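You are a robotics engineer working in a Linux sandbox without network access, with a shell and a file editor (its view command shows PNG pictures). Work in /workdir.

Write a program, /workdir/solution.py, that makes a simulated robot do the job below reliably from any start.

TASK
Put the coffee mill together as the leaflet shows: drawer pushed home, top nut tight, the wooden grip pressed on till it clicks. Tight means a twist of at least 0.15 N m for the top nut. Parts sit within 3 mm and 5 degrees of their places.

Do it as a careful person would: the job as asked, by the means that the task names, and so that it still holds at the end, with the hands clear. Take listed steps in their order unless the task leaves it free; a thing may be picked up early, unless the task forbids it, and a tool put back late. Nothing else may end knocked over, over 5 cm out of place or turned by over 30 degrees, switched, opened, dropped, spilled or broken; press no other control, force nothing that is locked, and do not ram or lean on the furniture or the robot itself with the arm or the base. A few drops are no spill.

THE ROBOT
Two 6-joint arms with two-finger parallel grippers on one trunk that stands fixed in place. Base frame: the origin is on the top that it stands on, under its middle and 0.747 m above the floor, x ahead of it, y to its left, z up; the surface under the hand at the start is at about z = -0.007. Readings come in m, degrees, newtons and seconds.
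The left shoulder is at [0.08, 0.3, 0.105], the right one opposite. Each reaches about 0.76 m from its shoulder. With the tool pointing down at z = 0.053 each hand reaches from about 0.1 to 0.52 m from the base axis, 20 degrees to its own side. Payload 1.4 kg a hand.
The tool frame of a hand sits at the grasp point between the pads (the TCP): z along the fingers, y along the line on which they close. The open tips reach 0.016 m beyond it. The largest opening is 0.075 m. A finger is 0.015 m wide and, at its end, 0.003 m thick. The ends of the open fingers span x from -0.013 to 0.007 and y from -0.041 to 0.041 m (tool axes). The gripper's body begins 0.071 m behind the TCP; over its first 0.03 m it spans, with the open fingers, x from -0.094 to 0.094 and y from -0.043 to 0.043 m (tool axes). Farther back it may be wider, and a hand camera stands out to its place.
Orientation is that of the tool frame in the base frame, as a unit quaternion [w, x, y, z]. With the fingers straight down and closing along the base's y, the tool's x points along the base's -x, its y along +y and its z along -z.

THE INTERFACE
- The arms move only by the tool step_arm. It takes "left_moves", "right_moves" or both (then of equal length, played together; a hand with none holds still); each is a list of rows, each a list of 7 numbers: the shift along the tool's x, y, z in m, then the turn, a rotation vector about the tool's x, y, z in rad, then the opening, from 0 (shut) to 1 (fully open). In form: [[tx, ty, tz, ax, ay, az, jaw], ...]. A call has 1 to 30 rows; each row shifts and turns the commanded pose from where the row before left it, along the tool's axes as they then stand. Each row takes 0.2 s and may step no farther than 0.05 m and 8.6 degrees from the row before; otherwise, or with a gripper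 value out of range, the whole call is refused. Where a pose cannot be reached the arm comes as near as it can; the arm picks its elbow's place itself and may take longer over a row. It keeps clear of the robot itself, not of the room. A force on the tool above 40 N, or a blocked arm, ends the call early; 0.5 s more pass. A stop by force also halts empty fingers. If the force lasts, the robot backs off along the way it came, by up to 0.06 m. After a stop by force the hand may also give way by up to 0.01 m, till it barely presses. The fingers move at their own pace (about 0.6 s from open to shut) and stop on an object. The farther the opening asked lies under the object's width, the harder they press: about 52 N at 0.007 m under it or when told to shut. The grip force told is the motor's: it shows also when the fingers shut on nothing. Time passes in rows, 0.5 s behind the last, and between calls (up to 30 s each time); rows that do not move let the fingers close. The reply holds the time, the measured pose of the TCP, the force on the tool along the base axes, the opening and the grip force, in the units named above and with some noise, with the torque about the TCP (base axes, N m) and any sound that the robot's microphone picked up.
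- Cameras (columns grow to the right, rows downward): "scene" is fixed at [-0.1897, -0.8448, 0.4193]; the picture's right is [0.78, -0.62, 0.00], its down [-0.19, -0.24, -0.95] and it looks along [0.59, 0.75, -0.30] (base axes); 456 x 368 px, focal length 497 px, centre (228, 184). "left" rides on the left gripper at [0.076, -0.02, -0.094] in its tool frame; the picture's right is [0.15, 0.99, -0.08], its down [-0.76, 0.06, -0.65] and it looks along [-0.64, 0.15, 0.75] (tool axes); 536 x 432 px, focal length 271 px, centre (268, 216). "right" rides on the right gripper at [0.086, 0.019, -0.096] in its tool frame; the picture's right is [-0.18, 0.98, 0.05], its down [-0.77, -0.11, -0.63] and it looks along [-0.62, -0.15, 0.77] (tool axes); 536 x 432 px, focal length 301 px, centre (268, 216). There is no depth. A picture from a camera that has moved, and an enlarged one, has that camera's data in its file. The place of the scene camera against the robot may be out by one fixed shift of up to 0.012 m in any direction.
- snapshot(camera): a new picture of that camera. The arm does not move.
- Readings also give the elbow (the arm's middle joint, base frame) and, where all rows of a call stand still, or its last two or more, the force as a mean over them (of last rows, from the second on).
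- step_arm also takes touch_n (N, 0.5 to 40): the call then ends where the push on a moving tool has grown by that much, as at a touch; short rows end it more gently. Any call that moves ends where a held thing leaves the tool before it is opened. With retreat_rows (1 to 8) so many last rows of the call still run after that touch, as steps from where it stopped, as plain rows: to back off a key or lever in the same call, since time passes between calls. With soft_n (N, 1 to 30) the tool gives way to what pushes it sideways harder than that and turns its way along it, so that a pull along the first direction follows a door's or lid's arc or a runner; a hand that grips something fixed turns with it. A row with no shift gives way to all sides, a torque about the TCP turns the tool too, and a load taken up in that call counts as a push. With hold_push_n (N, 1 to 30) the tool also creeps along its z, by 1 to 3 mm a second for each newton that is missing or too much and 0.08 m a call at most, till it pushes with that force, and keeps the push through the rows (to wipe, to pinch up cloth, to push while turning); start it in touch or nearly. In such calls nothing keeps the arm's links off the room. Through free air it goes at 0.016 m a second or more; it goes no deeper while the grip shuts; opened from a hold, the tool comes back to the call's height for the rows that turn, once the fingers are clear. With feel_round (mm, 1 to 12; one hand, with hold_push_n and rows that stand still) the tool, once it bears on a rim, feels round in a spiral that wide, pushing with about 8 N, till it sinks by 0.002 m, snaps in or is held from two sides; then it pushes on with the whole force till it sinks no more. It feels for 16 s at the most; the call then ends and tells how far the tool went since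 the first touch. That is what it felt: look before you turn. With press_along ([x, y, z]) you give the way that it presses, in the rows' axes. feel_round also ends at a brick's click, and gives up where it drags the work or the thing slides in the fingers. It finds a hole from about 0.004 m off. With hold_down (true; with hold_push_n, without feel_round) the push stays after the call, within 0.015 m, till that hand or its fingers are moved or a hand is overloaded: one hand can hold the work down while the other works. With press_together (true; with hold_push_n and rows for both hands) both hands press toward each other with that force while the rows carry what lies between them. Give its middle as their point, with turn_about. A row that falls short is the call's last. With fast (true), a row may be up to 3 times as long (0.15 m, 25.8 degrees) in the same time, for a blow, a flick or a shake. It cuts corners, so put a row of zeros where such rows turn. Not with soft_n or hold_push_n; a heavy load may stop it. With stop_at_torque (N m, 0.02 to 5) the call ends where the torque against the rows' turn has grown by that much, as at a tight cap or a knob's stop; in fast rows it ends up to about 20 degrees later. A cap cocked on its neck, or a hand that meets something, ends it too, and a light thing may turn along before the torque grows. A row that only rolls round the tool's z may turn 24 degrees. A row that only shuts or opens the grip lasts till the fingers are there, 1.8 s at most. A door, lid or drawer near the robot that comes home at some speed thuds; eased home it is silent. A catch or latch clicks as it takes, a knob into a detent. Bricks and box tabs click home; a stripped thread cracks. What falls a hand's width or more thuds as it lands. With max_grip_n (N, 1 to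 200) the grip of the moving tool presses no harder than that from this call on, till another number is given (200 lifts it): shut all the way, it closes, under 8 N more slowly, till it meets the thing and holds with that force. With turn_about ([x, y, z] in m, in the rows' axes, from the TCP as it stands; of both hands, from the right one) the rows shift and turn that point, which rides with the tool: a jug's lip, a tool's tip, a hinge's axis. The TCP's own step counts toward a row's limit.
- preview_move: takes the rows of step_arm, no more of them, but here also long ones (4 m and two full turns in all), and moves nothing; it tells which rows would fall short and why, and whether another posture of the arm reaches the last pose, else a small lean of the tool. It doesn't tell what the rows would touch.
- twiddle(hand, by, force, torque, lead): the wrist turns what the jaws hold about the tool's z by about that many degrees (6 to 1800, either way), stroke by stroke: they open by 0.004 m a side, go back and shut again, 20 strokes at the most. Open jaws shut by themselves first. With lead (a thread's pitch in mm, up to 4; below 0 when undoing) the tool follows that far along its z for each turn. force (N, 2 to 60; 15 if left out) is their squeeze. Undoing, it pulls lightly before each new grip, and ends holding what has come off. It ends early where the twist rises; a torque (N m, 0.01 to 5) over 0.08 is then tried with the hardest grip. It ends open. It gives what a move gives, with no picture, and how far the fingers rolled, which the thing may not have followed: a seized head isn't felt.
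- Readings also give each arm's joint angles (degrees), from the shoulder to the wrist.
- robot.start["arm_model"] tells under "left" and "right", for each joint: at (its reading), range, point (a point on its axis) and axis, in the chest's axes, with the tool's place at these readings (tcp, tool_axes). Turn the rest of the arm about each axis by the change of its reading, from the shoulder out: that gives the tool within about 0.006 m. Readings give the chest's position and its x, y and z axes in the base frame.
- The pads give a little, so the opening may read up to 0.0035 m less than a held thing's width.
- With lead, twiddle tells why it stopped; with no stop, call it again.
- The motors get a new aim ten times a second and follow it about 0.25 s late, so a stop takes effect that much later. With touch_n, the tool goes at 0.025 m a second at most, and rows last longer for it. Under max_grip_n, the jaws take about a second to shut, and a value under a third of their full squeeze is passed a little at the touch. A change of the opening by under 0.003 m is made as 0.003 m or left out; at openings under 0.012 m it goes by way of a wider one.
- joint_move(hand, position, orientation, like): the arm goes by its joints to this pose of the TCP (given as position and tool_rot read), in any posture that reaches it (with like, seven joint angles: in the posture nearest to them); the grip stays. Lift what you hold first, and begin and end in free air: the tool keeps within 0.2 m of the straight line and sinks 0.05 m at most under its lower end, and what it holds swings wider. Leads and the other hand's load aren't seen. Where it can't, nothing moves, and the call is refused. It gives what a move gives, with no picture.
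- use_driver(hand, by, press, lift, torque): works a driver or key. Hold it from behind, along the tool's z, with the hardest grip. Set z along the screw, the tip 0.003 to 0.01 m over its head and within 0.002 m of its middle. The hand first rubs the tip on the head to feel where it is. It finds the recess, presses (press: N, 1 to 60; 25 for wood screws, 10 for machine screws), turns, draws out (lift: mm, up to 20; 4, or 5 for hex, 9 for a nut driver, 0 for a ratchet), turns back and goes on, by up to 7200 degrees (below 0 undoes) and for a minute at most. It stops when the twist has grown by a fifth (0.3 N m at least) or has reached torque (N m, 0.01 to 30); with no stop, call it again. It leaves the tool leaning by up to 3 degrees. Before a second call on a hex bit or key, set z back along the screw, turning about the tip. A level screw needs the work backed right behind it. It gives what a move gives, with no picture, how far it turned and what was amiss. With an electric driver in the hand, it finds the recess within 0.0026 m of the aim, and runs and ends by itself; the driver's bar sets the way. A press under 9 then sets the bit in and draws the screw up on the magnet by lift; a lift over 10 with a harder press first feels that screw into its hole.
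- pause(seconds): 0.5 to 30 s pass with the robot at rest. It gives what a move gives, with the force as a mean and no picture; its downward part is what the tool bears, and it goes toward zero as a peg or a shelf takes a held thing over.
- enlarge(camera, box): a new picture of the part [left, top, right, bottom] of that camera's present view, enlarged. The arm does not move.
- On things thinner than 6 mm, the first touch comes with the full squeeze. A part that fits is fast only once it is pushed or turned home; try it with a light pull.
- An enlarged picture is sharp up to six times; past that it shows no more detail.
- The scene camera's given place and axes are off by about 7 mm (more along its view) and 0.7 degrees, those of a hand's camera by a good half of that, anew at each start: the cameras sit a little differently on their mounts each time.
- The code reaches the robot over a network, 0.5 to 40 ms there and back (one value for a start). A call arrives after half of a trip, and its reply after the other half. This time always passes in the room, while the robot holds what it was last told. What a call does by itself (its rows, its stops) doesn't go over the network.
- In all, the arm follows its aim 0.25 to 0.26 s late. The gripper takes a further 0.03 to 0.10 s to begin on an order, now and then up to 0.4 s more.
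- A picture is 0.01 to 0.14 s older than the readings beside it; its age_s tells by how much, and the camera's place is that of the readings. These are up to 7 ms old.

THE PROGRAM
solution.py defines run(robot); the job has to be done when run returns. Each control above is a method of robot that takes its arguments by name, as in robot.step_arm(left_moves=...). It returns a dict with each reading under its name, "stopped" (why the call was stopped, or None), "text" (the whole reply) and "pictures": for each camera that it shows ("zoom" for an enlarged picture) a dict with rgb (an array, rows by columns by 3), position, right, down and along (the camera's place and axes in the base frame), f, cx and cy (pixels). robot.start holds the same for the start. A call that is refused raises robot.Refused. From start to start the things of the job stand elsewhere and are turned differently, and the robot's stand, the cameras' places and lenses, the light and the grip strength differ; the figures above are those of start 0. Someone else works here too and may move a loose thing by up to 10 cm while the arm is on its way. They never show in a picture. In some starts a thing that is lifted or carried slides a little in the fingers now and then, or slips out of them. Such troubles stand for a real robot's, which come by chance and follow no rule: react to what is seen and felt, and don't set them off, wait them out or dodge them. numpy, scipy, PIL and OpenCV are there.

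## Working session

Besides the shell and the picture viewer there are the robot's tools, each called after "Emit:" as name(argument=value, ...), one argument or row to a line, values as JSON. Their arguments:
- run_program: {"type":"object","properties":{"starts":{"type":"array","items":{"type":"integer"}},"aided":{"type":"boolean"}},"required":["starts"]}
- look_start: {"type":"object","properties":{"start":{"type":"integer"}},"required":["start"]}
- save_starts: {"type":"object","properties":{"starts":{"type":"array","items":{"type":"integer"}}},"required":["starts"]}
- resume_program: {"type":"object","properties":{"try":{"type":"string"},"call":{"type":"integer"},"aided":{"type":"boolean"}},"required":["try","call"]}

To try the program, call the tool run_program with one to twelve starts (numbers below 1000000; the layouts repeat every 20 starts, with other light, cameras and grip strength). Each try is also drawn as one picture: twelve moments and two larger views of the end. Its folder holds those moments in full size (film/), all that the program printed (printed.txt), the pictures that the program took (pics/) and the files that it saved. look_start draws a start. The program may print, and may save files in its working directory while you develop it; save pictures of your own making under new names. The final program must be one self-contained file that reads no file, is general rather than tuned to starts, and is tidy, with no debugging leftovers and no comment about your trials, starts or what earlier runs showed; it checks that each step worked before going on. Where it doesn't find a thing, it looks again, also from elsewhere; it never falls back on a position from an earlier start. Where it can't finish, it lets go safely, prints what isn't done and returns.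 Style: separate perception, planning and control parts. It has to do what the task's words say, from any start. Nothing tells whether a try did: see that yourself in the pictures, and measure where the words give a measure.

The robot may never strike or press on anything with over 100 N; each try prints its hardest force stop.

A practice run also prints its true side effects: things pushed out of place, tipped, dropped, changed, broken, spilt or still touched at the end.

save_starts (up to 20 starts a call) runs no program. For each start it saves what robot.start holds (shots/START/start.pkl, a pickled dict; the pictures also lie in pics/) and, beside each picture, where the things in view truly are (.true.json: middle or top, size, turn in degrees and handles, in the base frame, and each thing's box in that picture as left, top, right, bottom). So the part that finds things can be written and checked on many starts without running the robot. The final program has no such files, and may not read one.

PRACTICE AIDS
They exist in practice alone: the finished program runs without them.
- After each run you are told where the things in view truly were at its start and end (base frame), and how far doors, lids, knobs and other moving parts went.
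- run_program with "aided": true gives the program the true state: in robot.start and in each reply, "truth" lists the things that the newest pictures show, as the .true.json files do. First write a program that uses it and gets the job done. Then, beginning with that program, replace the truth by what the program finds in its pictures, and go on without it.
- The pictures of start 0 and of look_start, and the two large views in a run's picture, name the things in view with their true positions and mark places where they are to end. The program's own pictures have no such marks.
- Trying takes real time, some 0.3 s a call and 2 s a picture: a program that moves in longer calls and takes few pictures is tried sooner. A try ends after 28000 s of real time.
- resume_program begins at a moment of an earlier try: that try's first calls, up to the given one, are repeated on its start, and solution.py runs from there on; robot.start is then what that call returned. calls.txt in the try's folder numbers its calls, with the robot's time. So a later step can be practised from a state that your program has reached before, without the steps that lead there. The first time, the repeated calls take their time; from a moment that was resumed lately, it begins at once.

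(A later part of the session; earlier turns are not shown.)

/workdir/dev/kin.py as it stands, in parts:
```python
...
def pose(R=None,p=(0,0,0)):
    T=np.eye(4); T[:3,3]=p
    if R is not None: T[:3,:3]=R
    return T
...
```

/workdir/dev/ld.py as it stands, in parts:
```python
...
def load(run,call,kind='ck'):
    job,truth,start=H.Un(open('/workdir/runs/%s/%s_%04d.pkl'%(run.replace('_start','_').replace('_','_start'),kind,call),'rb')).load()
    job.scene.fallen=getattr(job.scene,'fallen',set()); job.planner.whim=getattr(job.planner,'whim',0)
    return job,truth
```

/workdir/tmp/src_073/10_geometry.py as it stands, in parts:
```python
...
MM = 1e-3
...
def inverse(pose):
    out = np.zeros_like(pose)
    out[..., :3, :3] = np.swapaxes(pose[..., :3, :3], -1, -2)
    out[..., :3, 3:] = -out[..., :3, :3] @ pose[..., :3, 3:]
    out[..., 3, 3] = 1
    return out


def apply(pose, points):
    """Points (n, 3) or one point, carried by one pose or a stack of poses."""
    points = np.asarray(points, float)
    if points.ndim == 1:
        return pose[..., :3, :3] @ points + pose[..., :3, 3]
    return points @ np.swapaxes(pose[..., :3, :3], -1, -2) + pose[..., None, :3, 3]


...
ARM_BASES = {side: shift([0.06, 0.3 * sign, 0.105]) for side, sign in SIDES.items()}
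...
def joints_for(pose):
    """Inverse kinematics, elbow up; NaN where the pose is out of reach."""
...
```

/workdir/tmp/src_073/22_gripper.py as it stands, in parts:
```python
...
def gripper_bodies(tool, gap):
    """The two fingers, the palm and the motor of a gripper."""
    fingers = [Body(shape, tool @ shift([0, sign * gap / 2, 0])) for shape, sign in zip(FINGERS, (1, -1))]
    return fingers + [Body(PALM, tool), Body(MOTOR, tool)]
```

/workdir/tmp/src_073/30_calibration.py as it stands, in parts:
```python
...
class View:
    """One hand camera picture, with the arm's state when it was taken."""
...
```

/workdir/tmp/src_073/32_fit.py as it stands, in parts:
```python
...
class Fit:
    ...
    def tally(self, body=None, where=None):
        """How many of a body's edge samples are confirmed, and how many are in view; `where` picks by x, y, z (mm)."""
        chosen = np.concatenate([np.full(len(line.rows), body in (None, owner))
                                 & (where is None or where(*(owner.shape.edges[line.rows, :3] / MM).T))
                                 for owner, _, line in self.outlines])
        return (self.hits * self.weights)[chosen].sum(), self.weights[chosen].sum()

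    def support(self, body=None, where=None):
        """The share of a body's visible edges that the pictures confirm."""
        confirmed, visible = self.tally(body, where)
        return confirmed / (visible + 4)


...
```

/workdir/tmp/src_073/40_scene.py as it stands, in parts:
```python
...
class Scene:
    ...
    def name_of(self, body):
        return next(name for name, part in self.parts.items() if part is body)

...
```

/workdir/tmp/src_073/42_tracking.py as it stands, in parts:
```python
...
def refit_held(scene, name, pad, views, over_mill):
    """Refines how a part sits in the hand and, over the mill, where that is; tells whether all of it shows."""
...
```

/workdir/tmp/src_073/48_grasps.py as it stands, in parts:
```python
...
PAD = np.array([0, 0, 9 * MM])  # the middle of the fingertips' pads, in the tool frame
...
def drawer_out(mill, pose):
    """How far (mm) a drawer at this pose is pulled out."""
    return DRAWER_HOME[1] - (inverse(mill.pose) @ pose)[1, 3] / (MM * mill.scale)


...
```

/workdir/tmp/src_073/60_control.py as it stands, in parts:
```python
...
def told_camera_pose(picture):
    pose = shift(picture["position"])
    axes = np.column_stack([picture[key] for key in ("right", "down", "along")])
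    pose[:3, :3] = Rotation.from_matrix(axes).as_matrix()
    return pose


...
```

View /workdir/tmp/m.png

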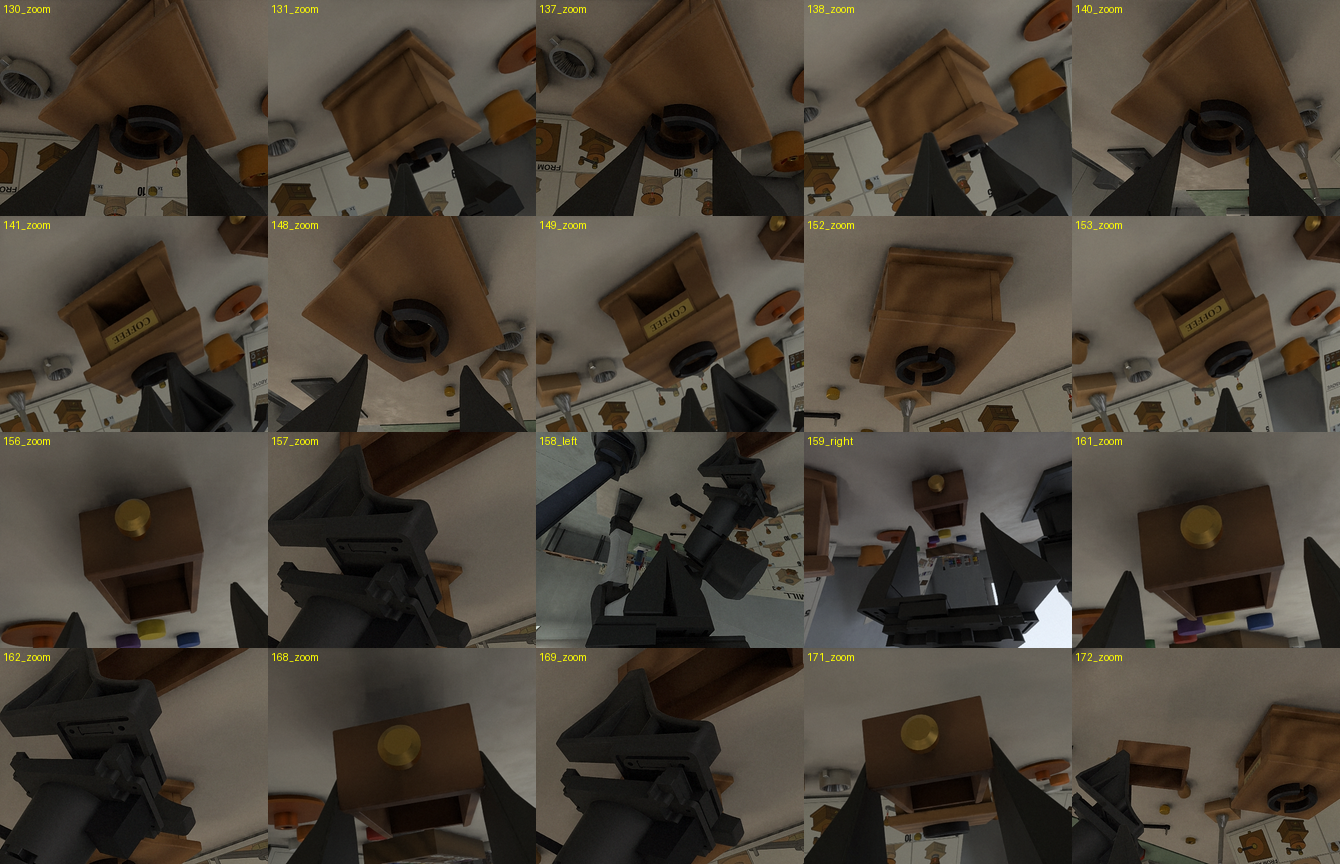

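```bash
cd /workdir && grep -H "isn't where\|has shifted" runs/0{5,6,7}*/printed.txt | sed 's/runs\///; s/\/printed.txt//' | grep -v "06[89]_\|07[012]_" | cut -c1-120; cat dev/harness.py | sed -n 1,200p
```

```text
051_start126:To put the nut on: the nut has shifted.
051_start126:To put the nut on: the nut isn't where it was.
051_start127:To put the nut on: the collar isn't where it was.
051_start128:To put the drawer in: the drawer isn't where it was.
051_start130:To check that the drawer is home: the drawer isn't where it was.
052_start126:To put the nut on: the nut isn't where it was.
054_start131:To put the drawer in: the collar isn't where it was.
054_start131:To put the shaft on: the holder isn't where it was.
054_start132:To put the shaft on: the mill has shifted.
054_start132:To put the hopper on: the hopper has shifted.
054_start132:To put the hopper on: the hopper has shifted.
054_start132:To put the lid on: the lid has shifted.
054_start134:To put the ring on: the ring has shifted.
059_start135:To put the grip on: the grip has shifted.
059_start137:To put the drawer in: the ring has shifted.
060_start140:To put the drawer in: the ring isn't where it was.
060_start140:To put the grip on: the grip has shifted.
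061_start144:To tighten the nut: the crank isn't where it was.
061_start144:To put the grip on: the grip has shifted.
061_start145:To put the drawer in: the mill isn't where it was.
061_start146:To put the drawer in: the drawer isn't where it was.
061_start146:To put the grip on: the mill has shifted.
061_start147:To put the lid on: the lid isn't where it was.
062_start150:To put the grip on: the grip has shifted.
062_start151:To put the ring on: the ring isn't where it was.
062_start153:To put the drawer in: the mill isn't where it was.
062_start153:To put the grip on: the grip has shifted.
062_start154:To put the hopper on: the hopper isn't where it was.
062_start154:To put the hopper on: the hopper isn't where it was.
062_start155:To put the lid on: the lid isn't where it was.
062_start155:To put the grip on: the grip has shifted.
062_start155:To check that the drawer is home: the drawer isn't where it was.
064_start156:To put the drawer in: the mill isn't where it was.
064_start156:To put the ring on: the ring isn't where it was.
064_start160:To put the grip on: the grip has shifted.
073_start175:To put the grip on: the grip has shifted.
073_start176:To put the drawer in: the ring isn't where it was.
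073_start177:To put the grip on: the mill has shifted.
073_start178:To put the shaft on: the mill isn't where it was.
073_start178:To check that the drawer is home: the drawer isn't where it was.
073_start179:To put the crank on: the crank isn't where it was.
073_start180:To put the drawer in: the ring isn't where it was.
073_start180:To put the grip on: the grip has shifted.
"""dev only: logging, overlays, checkpoints"""
import sys,os,pickle,time,traceback,copy,glob
import lib,draw,aid
from lib import *
np.set_printoptions(precision=1,suppress=True,linewidth=200)
P=None; LOG=None
class Proxy:
    def __init__(s,robot,n=0): s.r=robot; s.n=n; s.start=robot.start; s.Refused=robot.Refused; s.truth={}; s.t=0; s.last=robot.start; s.note(robot.start)
    def note(s,r):
        s.t=r.get('t',s.t)
        for t in r.get('truth',[]):
            o=s.truth.get(t['name'])
            if o and LOG and t['name'] in aid.NAMES.values() and o['foot_top_z'][0]<.012 and abs(t['foot_top_z'][0]-o['foot_top_z'][0])<.0015 and abs(t['foot_top_z'][0]-s.truth.get('mill body',t)['foot_top_z'][0])<.002 and norm(np.subtract(t['centre'],o['centre']))>.012: dbg('MOVED',t['name'],o['centre'],t['centre'],o['yaw'],t['yaw'])
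            elif o and LOG and t['name'] in aid.NAMES.values() and t['name'] not in BUSY and o['foot_top_z'][0]<.012 and (norm(np.subtract(t['centre'],o['centre']))>.0025 or abs(wrap(t['yaw']-o['yaw'],360))>4): dbg('NUDGED',t['name'],'%.0fmm %.0fdeg'%(norm(np.subtract(t['centre'],o['centre']))/MM,wrap(t['yaw']-o['yaw'],360)))
            s.truth[t['name'] if t['name'] not in('tube cap','leaflet') else (t['name'],*np.round(t['centre'],2))]=t
    def __getattr__(s,name):
        if name.startswith('__'): raise AttributeError(name)
        def f(**k):
            s.n+=1
            r=getattr(s.r,name)(**k); s.note(r); s.last=r
            odd=[l for l in r['text'].split('\n') if l.strip() and not l.startswith(('t:','left_','right_','chest','truth','left joints allow','right joints allow','stops so far','force stops'))]
            if name not in('snapshot','enlarge') and odd and odd!=['Done.']: dbg('TEXT',' | '.join(odd)[:400],level=2)
            return r
        return f
NFIT=[0]; KEEP=os.environ.get('KEEP',1)
def fmt(x): return '%.2f'%x if isinstance(x,(float,np.floating)) else str(x)
BUSY=[]
def dbg(*a,level=1):
    if a[0]=='take': BUSY[:]=[aid.NAMES[a[1]]]
    line='%d %.0fs '%(P.n,P.t)+' '.join(map(fmt,a))
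    LOG.write(line+'\n'); LOG.flush()
    if level<1: print(line)
def dbg_state(rig,paths):
    for arm,p in paths.items():
        r=rig.reply; T=arm.tool
        dbg('  ',arm.side[0],'at',T[:3,3]/MM,'miss',(T[:3,3]-arm.pose_at(p[-1])[:3,3])/MM,'dq',(arm.q-p[-1])/DEG,''.join('-0+'[int(s)+1] for s in arm.sense),'F',np.array(r[arm.side+'_ft_force']),'gap %.1f'%(arm.gap/MM),level=3)
def name_of(b): return next((n for n,s in SHAPES.items() if s is b.shape),'x')
def dbg_fit(fit):
    NFIT[0]+=1; tag='f%04d_%d_%s'%(P.n,NFIT[0],'_'.join(name_of(b) for b in fit.bodies[:2]))
    dbg('fit',tag,' '.join('%s %.2f'%(name_of(b),fit.support(b)) for b in fit.bodies),'|',*[(fit.state*fit.spread)[6*k:6*k+6]/[MM,MM,MM,DEG,DEG,DEG] for k in range(min(4,len(fit.freedoms)))],level=2)
    if len(fit.views)<=5:
        cv2.imwrite(tag+'.jpg',draw.pack([draw.overlay(fit,v) for v in fit.views],1700)[...,::-1],[cv2.IMWRITE_JPEG_QUALITY,90])
class Pk(pickle.Pickler):
    def persistent_id(s,o):
        if isinstance(o,Proxy): return 'robot'
        if isinstance(o,Shape): return next((n for n,x in SHAPES.items() if x is o),None)
class Un(pickle.Unpickler):
    def persistent_load(s,i): return P if i=='robot' else SHAPES[i]
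def _vs(self): return {**self.__dict__,'cache':{}}
lib.View.__getstate__=_vs
def dbg_mark(job,name):
    if not isinstance(name,str):
        job.volume=name; Pk(open('vol_%04d.pkl'%P.n,'wb')).dump((job,P.truth,{})); del job.volume; return
    dbg('MARK',name,level=1); job.count=getattr(job,'count',-1)+1 if job.title==name else 0; job.title=name
    Pk(open('ck_%04d.pkl'%P.n,'wb')).dump((job,P.truth,{k:v for k,v in P.start.items()}))
def rel(name,ref='mill'):
    """true pose of a part against the mill, from the truth (mm, deg)"""
    if not P.truth: return ''
    t,m=P.truth[aid.NAMES[name]],P.truth[aid.NAMES[ref]]; M=aid.truth_body(ref,m,m['size'][2]/.103)
    return 'TRUE %s c=%s yaw %.0f tilt %.0f z %s'%(name,apply(inverse(M.pose),t['centre'])/MM,wrap(t['yaw']-m['yaw'],360),t.get('tilt',0),(np.array(t['foot_top_z'])-m['foot_top_z'][0])/MM)
def begin(robot,resume=None):
    global P,LOG
    P=Proxy(robot,resume[1] if resume else 0); LOG=open('log.txt','w')
    lib.dbg,lib.dbg_fit,lib.dbg_state,lib.dbg_mark,lib.dbg_true=dbg,dbg_fit,dbg_state,dbg_mark,rel
    if not hasattr(lib,'_patched'): draw.patch(lib); lib._patched=1
    if resume:
        job,P.truth,P.start=Un(open(glob.glob('/workdir/runs/%03d*/ck_%04d.pkl'%resume if isinstance(resume[0],int) else '/workdir/runs/%s/ck_%04d.pkl'%resume)[0],'rb')).load()
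        return P,job
    return P,None
```

```bash
cd /workdir && cat dev/t.py; cat st; cat ev; cat dev/ld.py; ls runs | grep -c . ; ls runs/*/log.txt | tail -50 | tr '\n' ' '; df -h /workdir | tail -1
```

```text
import harness as H, lib, traceback, time
from lib import *
from harness import dbg,dbg_mark,rel
def start(robot,resume=None): return H.begin(robot,resume)
def dropper(drops):
    enter=Handler.enter
    def f(s,arm,way,opening=0):
        name=s.scene.name_of(arm.load) if arm.load is not None else None
        if name not in drops: return enter(s,arm,way,opening)
        share=drops.pop(name); route=s.planner.route(arm,arm.joints_at(way[0]))
        path=np.vstack([paced(a,b,.9) for a,b in itertools.pairwise([arm.q,*route])]); k=int(share*len(path)); path=path[:k+3]
        rows=arm.rows(arm.aims_along(path))
        for r in rows[-4:]: r[6]=min(1,(arm.gap+.012)/.075)
        for i in range(0,len(rows),30): s.rig.reply=s.rig.robot.step_arm(**{arm.side+'_moves':rows[i:i+30]})
        arm.update(s.rig.reply); dbg('TEXT dropped',name,arm.load.pose[:3,3]/MM); s.rig.set_gap(arm,0)
        raise Trouble('dropped')
    Handler.enter=f
def late_dropper(late):
    """lets a part go once, when it is over the mill and under some height (mm)"""
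    drive=Rig.drive
    def f(s,paths,**o):
        drive(s,paths,**o)
        for arm in paths:
            name=H.name_of(arm.load) if arm.load is not None else None
            if name in late and len(arm.way)>1 and (arm.way[-1]@arm.hold)[2,3]>.05 and (arm.way[0]@arm.hold)[2,3]>.11 and arm.load.pose[2,3]<late[name]*MM*arm.load.scale:
                late.pop(name); k=arm.side+'_moves'
                s.reply=s.robot.step_arm(**{k:[[0]*6+[min(1,(arm.gap+.008)/.075)]]*3+[[0]*7]*5})
                arm.update(s.reply); dbg('TEXT dropped',name,arm.load.pose[:3,3]/MM,arm.gap/MM)
    Rig.drive=f
def full(robot,resume=None,until=None,attempts=None,drops=None,late=None,share=(.15,.7)):
    if late: late_dropper(dict(late))
    if isinstance(drops,str):
        rnd=np.random.default_rng(int(abs(np.sum(robot.start['left_position'])*1e4+np.sum(robot.start['right_tool_rot'])*1e6)))
        drops={n:rnd.uniform(*share) for n in drops.split()}
    if drops: dropper(dict(drops))
    if isinstance(resume,list):
        from ld import load
        def off(r):
            j=load(*r)[0]; return sum(norm(a.read-read_joints(a.side,robot.start)) for a in j.arms)
        resume=min(resume,key=off)
    P,job=H.begin(robot,resume); t0=time.time()
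    if attempts: lib.ATTEMPTS=attempts
    try:
        if job is None: job=Assembly(P); job.survey(); job.title=job.steps()[0][0]
        for a in job.arms: a.anchored=getattr(a,'anchored',False); a.girth=getattr(a,'girth',a.gap*(a.load is not None))
        job.planner.whim=0; job.doubted=set(); job.scene.fallen=getattr(job.scene,'fallen',job.scene.lost-{'mill','holder'})
        steps=job.steps(); k=[s[0] for s in steps].index(job.title)
        if resume and job.count: job.recover()
        for s in steps[k:]:
            if until and until in s[0]: job.title=s[0]; dbg_mark(job,s[0]); return
            job.attempt(*s)
        job.finish(); print('DONE')
    except Trouble as e: print('GAVE UP',job.title,e)
    except Exception: print(traceback.format_exc()[-900:])
    finally: print(P.n,'calls %.0fs'%(time.time()-t0))
#!/bin/bash
# st "ARGS": dev stub
cat > /workdir/solution.py <<EOF
import sys; sys.path.insert(0,'/workdir/dev')
from t import *
def run(robot): full(robot,$1)
EOF
#!/bin/bash
# ev RUN [FROM] [TO] [extra pattern]: main events
awk -v n=${2:-0} -v m=${3:-99999} '$1>=n && $1<=m' $(ls -d /workdir/runs/${1/_/_start}* | head -1)/log.txt | grep -v "stops so far" | grep -E "^[0-9]+ [0-9]+s (out|MARK|TROUBLE|take|site|MOVED|TEXT|seat|gate|placed|flats|stroke|hard|squeeze|search${4:+|$4}) " | sed -E 's/  */ /g; s/\[ /[/g; s/ \]/]/g; s/ [0-9]+s / /; s/([ [-])0\.([0-9])/\1.\2/g; s/-?0\.([] ])/0\1/g; s/(take [a-z]+ [a-z]+ [0-9.]+).*/\1/' | cut -c1-${W:-200}
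import harness as H,glob,lib
from lib import *
def load(run,call,kind='ck'):
    job,truth,start=H.Un(open('/workdir/runs/%s/%s_%04d.pkl'%(run.replace('_start','_').replace('_','_start'),kind,call),'rb')).load()
    job.scene.fallen=getattr(job.scene,'fallen',set()); job.planner.whim=getattr(job.planner,'whim',0)
    return job,truth
159
runs/051_start125/log.txt runs/051_start126/log.txt runs/051_start127/log.txt runs/051_start128/log.txt runs/051_start129/log.txt runs/051_start130/log.txt runs/052_start126/log.txt runs/053_start126/log.txt runs/054_start131/log.txt runs/054_start132/log.txt runs/054_start133/log.txt runs/054_start134/log.txt runs/055_start132/log.txt runs/056_start130/log.txt runs/057_start130/log.txt runs/058_start127/log.txt runs/060_start139/log.txt runs/060_start140/log.txt runs/060_start141/log.txt runs/060_start142/log.txt runs/060_start143/log.txt runs/061_start144/log.txt runs/061_start145/log.txt runs/061_start146/log.txt runs/061_start147/log.txt runs/061_start148/log.txt runs/061_start149/log.txt runs/062_start150/log.txt runs/062_start151/log.txt runs/062_start152/log.txt runs/062_start153/log.txt runs/062_start154/log.txt runs/062_start155/log.txt runs/063_start150/log.txt runs/068_start161/log.txt runs/068_start162/log.txt runs/068_start163/log.txt runs/069_start164/log.txt runs/069_start165/log.txt runs/069_start166/log.txt runs/069_start167/log.txt runs/069_start168/log.txt runs/070_start167/log.txt runs/071_start164/log.txt runs/072_start169/log.txt runs/072_start170/log.txt runs/072_start171/log.txt runs/072_start172/log.txt runs/072_start173/log.txt runs/072_start174/log.txt /dev/vda        252G   48G   35G  58% /
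```

```bash
cd /workdir && grep -H " MOVED " runs/*/log.txt | sed 's/runs\///; s/\/log.txt//' | awk '{print}' | cut -c1-150 | tail -70
```

```text
033_start0:176 255s MOVED mill drawer [0.178, 0.046, 0.015] [0.165, 0.056, 0.014] -135.00 -135.00
033_start0:199 275s MOVED mill drawer [0.18, 0.045, 0.014] [0.169, 0.055, 0.013] -136.00 -136.00
033_start1:96 153s MOVED mill drawer [0.251, 0.114, 0.011] [0.199, 0.179, 0.011] -87.00 -88.00
033_start1:181 272s MOVED mill drawer [0.174, 0.039, 0.024] [0.188, 0.031, 0.025] -121.00 -120.00
033_start1:184 274s MOVED mill drawer [0.188, 0.031, 0.025] [0.207, 0.02, 0.024] -120.00 -120.00
033_start1:187 277s MOVED mill drawer [0.207, 0.02, 0.024] [0.234, 0.004, 0.024] -120.00 -120.00
033_start1:191 281s MOVED mill drawer [0.234, 0.004, 0.024] [0.162, 0.044, 0.024] -120.00 -121.00
033_start1:209 298s MOVED mill drawer [0.175, 0.037, 0.024] [0.187, 0.031, 0.024] -120.00 -120.00
033_start1:212 300s MOVED mill drawer [0.187, 0.031, 0.024] [0.21, 0.018, 0.023] -120.00 -120.00
033_start1:215 303s MOVED mill drawer [0.21, 0.018, 0.023] [0.235, 0.002, 0.024] -120.00 -120.00
034_start0:72 109s MOVED mill body [0.412, -0.075, 0.045] [0.411, -0.019, 0.045] 159.00 161.00
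034_start0:373 520s MOVED mill drawer [0.179, 0.06, 0.023] [0.189, 0.05, 0.022] -134.00 -134.00
034_start1:189 239s MOVED mill drawer [0.181, 0.036, 0.024] [0.199, 0.025, 0.023] -120.00 -120.00
034_start1:192 241s MOVED mill drawer [0.199, 0.025, 0.023] [0.229, 0.007, 0.023] -120.00 -120.00
034_start1:207 263s MOVED mill drawer [0.229, 0.007, 0.022] [0.259, -0.01, 0.022] -120.00 -120.00
036_start1:282 416s MOVED ring burr [0.109, -0.102, 0.004] [0.075, -0.167, 0.004] -31.00 -28.00
038_start4:99 150s MOVED mill body [0.225, -0.097, 0.044] [0.166, -0.121, 0.044] 3.00 2.00
041_start109:73 106s MOVED mill body [0.401, 0.08, 0.053] [0.421, 0.142, 0.053] -85.00 -87.00
041_start111:95 142s MOVED mill body [0.294, 0.011, 0.072] [0.3, -0.001, 0.056] -60.00 -60.00
043_start114:139 181s MOVED mill drawer [0.484, 0.148, 0.014] [0.477, 0.097, 0.014] -36.00 -35.00
043_start115:152 220s MOVED mill body [0.329, 0.003, 0.046] [0.326, -0.01, 0.046] -165.00 -151.00
046_start120:131 182s MOVED copper hopper [0.199, 0.221, 0.024] [0.261, 0.247, 0.024] -7.00 -9.00
046_start122:97 142s MOVED mill body [0.383, -0.052, 0.042] [0.443, -0.074, 0.042] -95.00 -94.00
051_start128:103 149s MOVED mill drawer [0.194, 0.008, 0.015] [0.196, -0.078, 0.015] 127.00 128.00
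054_start131:433 661s MOVED burr holder [0.472, -0.125, 0.008] [0.478, -0.139, 0.008] -92.00 -70.00
054_start132:1303 2049s MOVED mill body [0.395, -0.044, 0.053] [0.298, -0.004, 0.053] -92.00 -180.00
060_start140:75 112s MOVED ring burr [0.233, -0.014, 0.003] [0.233, 0.064, 0.003] 36.00 33.00
061_start145:128 158s MOVED mill body [0.308, -0.014, 0.042] [0.342, -0.074, 0.042] -120.00 -119.00
061_start146:128 185s MOVED mill drawer [0.106, 0.098, 0.016] [0.132, 0.145, 0.016] -136.00 -135.00
061_start147:352 436s MOVED hopper lid [0.521, 0.355, 0.008] [0.454, 0.353, 0.008] -163.00 -163.00
062_start151:239 296s MOVED ring burr [0.363, -0.354, 0.006] [0.313, -0.285, 0.006] 98.00 87.00
062_start153:104 142s MOVED mill body [0.425, -0.062, 0.042] [0.47, -0.02, 0.042] 22.00 25.00
062_start154:310 383s MOVED copper hopper [0.643, 0.245, 0.027] [0.705, 0.228, 0.027] 121.00 119.00
062_start155:347 435s MOVED hopper lid [0.157, 0.104, 0.005] [0.107, 0.058, 0.005] -126.00 -127.00
068_start161:106 155s MOVED mill drawer [0.251, 0.114, 0.011] [0.204, 0.16, 0.011] -87.00 -86.00
068_start162:363 500s MOVED copper hopper [0.493, 0.301, 0.022] [0.547, 0.333, 0.022] -176.00 -175.00
072_start169:120 213s MOVED mill body [0.401, 0.08, 0.053] [0.343, 0.109, 0.053] -85.00 -84.00
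072_start169:298 452s MOVED burr holder [0.341, -0.17, 0.012] [0.338, -0.185, 0.012] -98.00 -90.00
072_start173:216 259s MOVED burr holder [0.398, -0.202, 0.003] [0.403, -0.213, 0.003] -93.00 -98.00
```

```bash
cd /workdir && cat > tmp/s1.py <<'E'
import glob,re,collections,numpy as np
D=collections.defaultdict(list)
for f in sorted(glob.glob('runs/0[67]*/log.txt')):
    for l in open(f):
        m=re.match(r'(\d+) \d+s fit (\S+) (.*?) \|',l)
        if not m: continue
        w=m[3].split(); names=w[::2]; s=list(map(float,w[1::2]))
        if len(names)<2 or 'mill' not in names[1:]: continue
        if s[0]<.3: continue
        for n,v in zip(names[1:],s[1:]): D[names[0],n].append((v,f[5:17],m[1]))
        D[names[0],'MAX'].append((max(s[1:]),f[5:17],m[1]))
for k,v in D.items():
    a=np.array([x[0] for x in v])
    if k[1] in('MAX','mill','shaft') or k==('grip','crank'): print(k,len(a),np.percentile(a,[0,1,5,25,50]).round(2),sorted(v)[:3] if k[1]=='MAX' else '')
E
python3 tmp/s1.py
```

```text
('drawer', 'mill') 305 [0.41 0.56 0.63 0.69 0.72] 
('drawer', 'MAX') 305 [0.58 0.6  0.64 0.7  0.73] [(0.58, '060_start143', '213'), (0.58, '062_start152', '253'), (0.6, '062_start155', '942')]
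('shaft', 'mill') 176 [0.   0.   0.   0.71 0.76] 
('shaft', 'MAX') 176 [0.64 0.65 0.7  0.74 0.78] [(0.64, '068_start163', '477'), (0.64, '072_start169', '479'), (0.65, '072_start171', '413')]
('ring', 'mill') 109 [0.62 0.66 0.74 0.79 0.81] 
('ring', 'shaft') 109 [0.5  0.54 0.68 0.75 0.78] 
('ring', 'MAX') 109 [0.7  0.74 0.77 0.8  0.82] [(0.7, '061_start148', '307'), (0.74, '061_start147', '287'), (0.75, '062_start155', '278')]
('hopper', 'mill') 105 [0.   0.54 0.65 0.74 0.8 ] 
('hopper', 'shaft') 105 [0.15 0.43 0.52 0.61 0.66] 
('hopper', 'MAX') 105 [0.65 0.66 0.67 0.74 0.83] [(0.65, '061_start148', '361'), (0.66, '061_start146', '442'), (0.66, '062_start151', '365')]
('lid', 'mill') 96 [0.23 0.24 0.34 0.45 0.52] 
('lid', 'shaft') 96 [0.35 0.41 0.51 0.57 0.64] 
('lid', 'MAX') 96 [0.61 0.63 0.69 0.78 0.81] [(0.61, '062_start155', '425'), (0.63, '069_start166', '544'), (0.64, '062_start155', '420')]
('collar', 'mill') 93 [0. 0. 0. 0. 0.] 
('collar', 'shaft') 93 [0.51 0.58 0.62 0.68 0.79] 
('collar', 'MAX') 93 [0.59 0.77 0.81 0.84 0.87] [(0.59, '061_start148', '422'), (0.79, '068_start161', '452'), (0.79, '068_start163', '697')]
('crank', 'mill') 276 [0.   0.   0.13 0.44 0.62] 
('crank', 'shaft') 276 [0. 0. 0. 0. 0.] 
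('crank', 'MAX') 276 [0.68 0.69 0.75 0.82 0.86] [(0.68, '062_start150', '586'), (0.69, '062_start150', '797'), (0.69, '062_start154', '622')]
('nut', 'mill') 402 [0. 0. 0. 0. 0.] 
('nut', 'shaft') 402 [0. 0. 0. 0. 0.] 
('nut', 'MAX') 402 [0.38 0.48 0.65 0.82 0.87] [(0.38, '060_start140', '680'), (0.44, '060_start140', '707'), (0.45, '069_start165', '726')]
('grip', 'mill') 161 [0. 0. 0. 0. 0.] 
('grip', 'shaft') 161 [0. 0. 0. 0. 0.] 
('grip', 'crank') 161 [0.56 0.59 0.63 0.7  0.75] 
('grip', 'MAX') 161 [0.71 0.73 0.75 0.8  0.84] [(0.71, '060_start143', '920'), (0.73, '061_start146', '974'), (0.73, '062_start150', '846')]
('drawer', 'shaft') 22 [0. 0. 0. 0. 0.] 
```

```bash
cd /workdir && ./st "until='shaft', attempts=4" && cat solution.py
```

```text
import sys; sys.path.insert(0,'/workdir/dev')
from t import *
def run(robot): full(robot,until='shaft', attempts=4)
```

Emit:
run_program(
  starts=[178],
  aided=true,
)

```text
start 178: the program ran to its end; ended at 221 s after 198 calls; force stops 0; side effects: none; picture: runs/074_start178/film.png
truly, at the start (base frame, m): mill body middle [0.393, 0.045, 0.045], turned 43.0 degrees; mill drawer middle [0.223, 0.158, 0.011], turned -17.0 degrees; burr shaft middle [0.433, -0.167, 0.069], turned -64.0 degrees; ring burr middle [0.42, -0.093, 0.004], turned 32.0 degrees; copper hopper middle [0.55, 0.294, 0.024], turned 156.0 degrees; hopper lid middle [0.396, 0.246, 0.005], turned 45.0 degrees; thrust collar middle [0.509, -0.369, -0.001], turned 96.0 degrees; crank middle [0.379, -0.371, 0.007], turned 42.0 degrees; top nut middle [0.343, -0.256, 0.003], turned -28.0 degrees; crank grip middle [0.294, -0.108, 0.006], turned -170.0 degrees; tube cap middle [0.445, 0.338, 0.002], turned -60.0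 degrees; tube cap middle [0.344, 0.356, 0.002], turned -111.0 degrees; tube cap middle [0.293, 0.323, 0.002], turned -124.0 degrees; tube cap middle [0.392, 0.424, 0.002], turned -84.0 degrees; burr holder middle [0.433, -0.167, 0.006], turned -110.0 degrees; tube cap middle [0.506, 0.385, 0.002], turned -91.0 degrees
truly, at the end (base frame, m): mill body middle [0.295, 0.002, 0.045], turned -60.0 degrees; mill drawer middle [0.284, -0.004, 0.022], turned -60.0 degrees; burr shaft middle [0.433, -0.167, 0.069], turned -64.0 degrees; ring burr middle [0.42, -0.093, 0.004], turned 32.0 degrees; copper hopper middle [0.55, 0.294, 0.024], turned 156.0 degrees; hopper lid middle [0.396, 0.246, 0.005], turned 45.0 degrees; thrust collar middle [0.509, -0.369, -0.001], turned 96.0 degrees; crank middle [0.379, -0.371, 0.007], turned 42.0 degrees; top nut middle [0.343, -0.256, 0.003], turned -28.0 degrees; crank grip middle [0.316, -0.161, 0.006], turned 88.0 degrees; burr holder middle [0.433, -0.167, 0.006], turned -110.0 degrees; tube cap middle [0.293, 0.323, 0.002], turned -124.0 degrees; tube cap middle [0.344, 0.356, 0.002], turned -111.0 degrees; tube cap middle [0.278, 0.428, 0.002], turned -84.0 degrees; tube cap middle [0.445, 0.338, 0.002], turned -60.0 degrees; tube cap middle [0.392, 0.424, 0.002], turned -84.0 degrees
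198 calls 245s
```

```bash
cd /workdir && grep -n "class View" -A45 src/30_calibration.py; ls runs/074_start178/*.pkl; W=170 ./ev 074_178 120 200 'fit' | head -40
```

```text
34:class View:
35-    """One hand camera picture, with the arm's state when it was taken."""
36-
37-    def __init__(self, picture, calibration, read, play, gap):
38-        self.rgb = np.ascontiguousarray(picture["rgb"])
39-        self.f = picture["f"]
40-        self.centre = np.array([picture["cx"], picture["cy"]]) - 0.5
41-        self.size = np.array(self.rgb.shape[1::-1])
42-        self.side, self.calibration = calibration.side, calibration
43-        self.read, self.play, self.gap = read.copy(), play.copy(), gap
44-        self.others = []  # bodies of the other hand that may be in the picture
45-        self.cache = {}
46-        self.locate()
47-
48-    def locate(self, joint_error=0.0):
49-        self.q = self.calibration.joints(self.read, self.play) + joint_error
50-        self.pose = self.calibration.base @ tool_pose(self.q) @ self.calibration.mount
51-
52-    def gripper(self):
53-        """The fingers and the palm of the hand that carries the camera."""
54-        return gripper_bodies(self.pose @ inverse(self.calibration.mount), self.gap)[:3]
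55-
56-    def project(self, points):
57-        """Pixels and depths of base-frame points."""
58-        local = apply(inverse(self.pose), points)
59-        slopes = local[..., :2] / np.maximum(local[..., 2:], 0.1 * norm(local[..., :2], axis=-1, keepdims=True))
60-        return slopes * self.f + self.centre, local[..., 2]
61-
62-    def contains(self, pixels, margin=0):
63-        return np.all((pixels >= margin) & (pixels <= self.size - 1 - margin), -1)
64-
65-    def open_area(self):
66-        """Mask of the pixels that the camera's own gripper doesn't cover."""
67-        mask = np.full(self.rgb.shape[:2], 255, np.uint8)
68-        for body in self.gripper():
69-            self.blank(mask, apply(body.pose, np.vstack([s.corners for s in body.shape.solids])), self.f / 15)
70-        return mask
71-
72-    def blank(self, mask, points, margin):
73-        """Clears a mask within the outline of some points, and so many pixels around it."""
74-        pixels, depth = self.project(points)
75-        if depth.max() > 0.02:
76-            hull = cv2.convexHull(pixels.astype(np.int32))
77-            cv2.fillConvexPoly(mask, hull, 0)
78-            cv2.polylines(mask, [hull], True, 0, int(2 * margin))
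79-
runs/074_start178/ck_0072.pkl
runs/074_start178/ck_0180.pkl
runs/074_start178/ck_0198.pkl
122 fit f0122_10_mill mill .75 | [-.5 -.3 -.2 .1 -.3 0] [1.9 .4 .2 0 -.1 -.1]
125 fit f0125_11_mill mill .71 | [0 -.1 -.1 .1 .1 -.1] [1.1 .3 1.3 0 -.1 0]
132 fit f0132_12_mill mill .74 | [-.3 -.1 1.1 0 0 0] [1.1 1. .7 0 0 0]
132 site [297.2 3.3 1.1] -59.82 cost .00 .00 []
135 fit f0135_13_mill mill .74 | [-1.3 .8 .8 0 0 .1] [.1 1.4 1.6 0 .1 .2]
135 take drawer right .45
139 fit f0139_14_drawer drawer .90 | [-.2 -.2 1. 0 0 -.1] [.4 -.2 -.6 0 .1 .1]
144 fit f0144_15_drawer drawer .87 | [-.4 .4 -.1 0 0 0] [0 -.3 -.6 0 .1 0]
149 fit f0149_16_drawer drawer .81 | [-.2 .1 .2 .1 -.3 .1] [.2 .1 -.2 0 0 0]
152 fit f0152_17_drawer_mill drawer .85 mill .73 | [-.5 -.2 .3 0 .1 0] [.3 -1.5 -1.3 0 0 -.1] [.7 -.9 -1.4 0 0 -.1]
155 fit f0155_18_drawer_mill drawer .85 mill .79 | [.3 .1 -.2 .1 -.1 .1] [.1 -.2 -1.2 0 0 .2] [-.2 -1.4 -2.6 -.1 0 .1]
155 out 109.78 TRUE drawer c=[2.9 -122. 31.] yaw 0 tilt 0 z [13. 48.]
160 fit f0160_19_drawer_mill drawer .84 mill .78 | [-.1 -.1 .1 .1 0 -.1] [.4 -.8 -.3 0 0 -.1] [.2 -1.6 -2.4 -.1 0 .1]
160 out 104.37 TRUE drawer c=[-.8 -116.4 31.] yaw 0 tilt 1 z [14. 49.]
172 fit f0172_20_drawer_mill drawer .80 mill .77 | [0 0 0 .1 0 0] [-.5 .1 -.1 0 0 0] [.2 -1.8 -3.1 -.1 0 0]
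172 out 89.43 TRUE drawer c=[.5 -102.1 29.] yaw 1 tilt 2 z [10 47.]
175 fit f0175_21_drawer_mill drawer .76 mill .73 | [.1 .1 -.1 0 0 .2] [.5 .8 .7 0 0 -.1] [.8 -1.3 -2.1 0 .1 0]
175 out 68.11 70 TRUE drawer c=[-.9 -80.5 30] yaw 0 tilt 0 z [12. 47.]
178 fit f0178_22_drawer_mill drawer .71 mill .65 | [.3 .1 -.2 -.1 .2 .2] [.3 .4 -.3 0 0 .2] [1. -.9 -2.3 -.1 .1 0]
178 out 33.59 34 TRUE drawer c=[-.6 -46.1 30] yaw 0 tilt 0 z [13. 48.]
180 MARK push the drawer home
185 fit f0185_23_drawer_mill drawer .75 mill .70 | [.4 -.5 -1.9 .2 -.4 -.1] [-.5 .4 1.1 0 0 0] [-1. .5 .7 .1 -.1 0]
185 out 33.49 TRUE drawer c=[.3 -46.6 28.] yaw 0 tilt 0 z [11. 46.]
189 fit f0189_24_drawer_mill drawer .77 mill .69 | [-.4 .1 .3 -.3 .4 -.1] [1.1 -1.7 -1.2 0 0 .3] [1.2 -1.9 -.9 -.1 .2 .2]
198 fit f0198_25_drawer_mill drawer .61 mill .73 | [1.3 .5 .1 .3 .2 -.3] [-1.5 1.5 1.8 0 0 -.3]
198 out -1.30 TRUE drawer c=[-.3 -11.6 28.] yaw 0 tilt 0 z [11. 46.]
198 MARK put the shaft on
```

```bash
cd /workdir && cat > tmp/s2.py <<'E'
from ld import *
import json
from PIL import Image
lib.dbg=lambda *a,**k:None
def show(fit): print('   ',' '.join('%s %.2f (%d)'%(H.name_of(b),fit.support(b),fit.tally(b)[1]) for b in fit.bodies),'all %.2f'%fit.support())
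lib.dbg_fit=show
job,truth=load('074_178',180)
P='/workdir/runs/073_start178/pics/'
arms={a.side:a for a in job.arms}
def view(n,side,gap):
    d=json.load(open(P+'%d_zoom.json'%n)); d['rgb']=np.array(Image.open(P+'%d_zoom.png'%n).convert('RGB'))
    a=arms[side]; c=a.calibration
    tool=told_camera_pose(d)@inverse(c.told_mount)
    read=joints_for(inverse(ARM_BASES[side])@tool)
    return View(d,c,read,np.zeros(6),gap)
sc=job.scene; sc.stack=sc.stack[:1]; dr=sc.parts['drawer']; mill=sc.parts['mill']
hold=inverse(arms['right'].tool)@dr.pose
for n in (171,175,181,191,194,197):
    vs=[view(n,'right',.054),view(n+1,'left',0)]
    tool=vs[0].pose@inverse(vs[0].calibration.mount); vs[1].others=gripper_bodies(tool,.054)
    dr.pose=tool@hold
    print(n,refit_held(sc,'drawer',apply(tool,PAD),vs,True),mill.pose[:3,3]/MM,drawer_out(mill,dr.pose))
E
./py tmp/s2.py
```

```text
    drawer 0.87 (555) mill 0.08 (504) all 0.49
171 True [296.5   1.5   0.7] 109.56319430720652
    drawer 0.90 (537) mill 0.09 (405) all 0.55
175 True [293.7  -1.9   1.5] 102.86108006732425
    drawer 0.88 (520) mill 0.11 (347) all 0.57
181 True [294.2  -2.1   1.1] 99.04640655649916
    drawer 0.85 (466) mill 0.03 (322) all 0.52
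191 True [293.7  -2.2   0.7] 86.97088554065814
    drawer 0.82 (361) mill 0.09 (261) all 0.52
194 True [294.1  -2.5   0.2] 65.60600027981043
    drawer 0.78 (290) mill 0.03 (325) all 0.39
197 True [293.3  -3.   -0.3] 30.323372674075415
```

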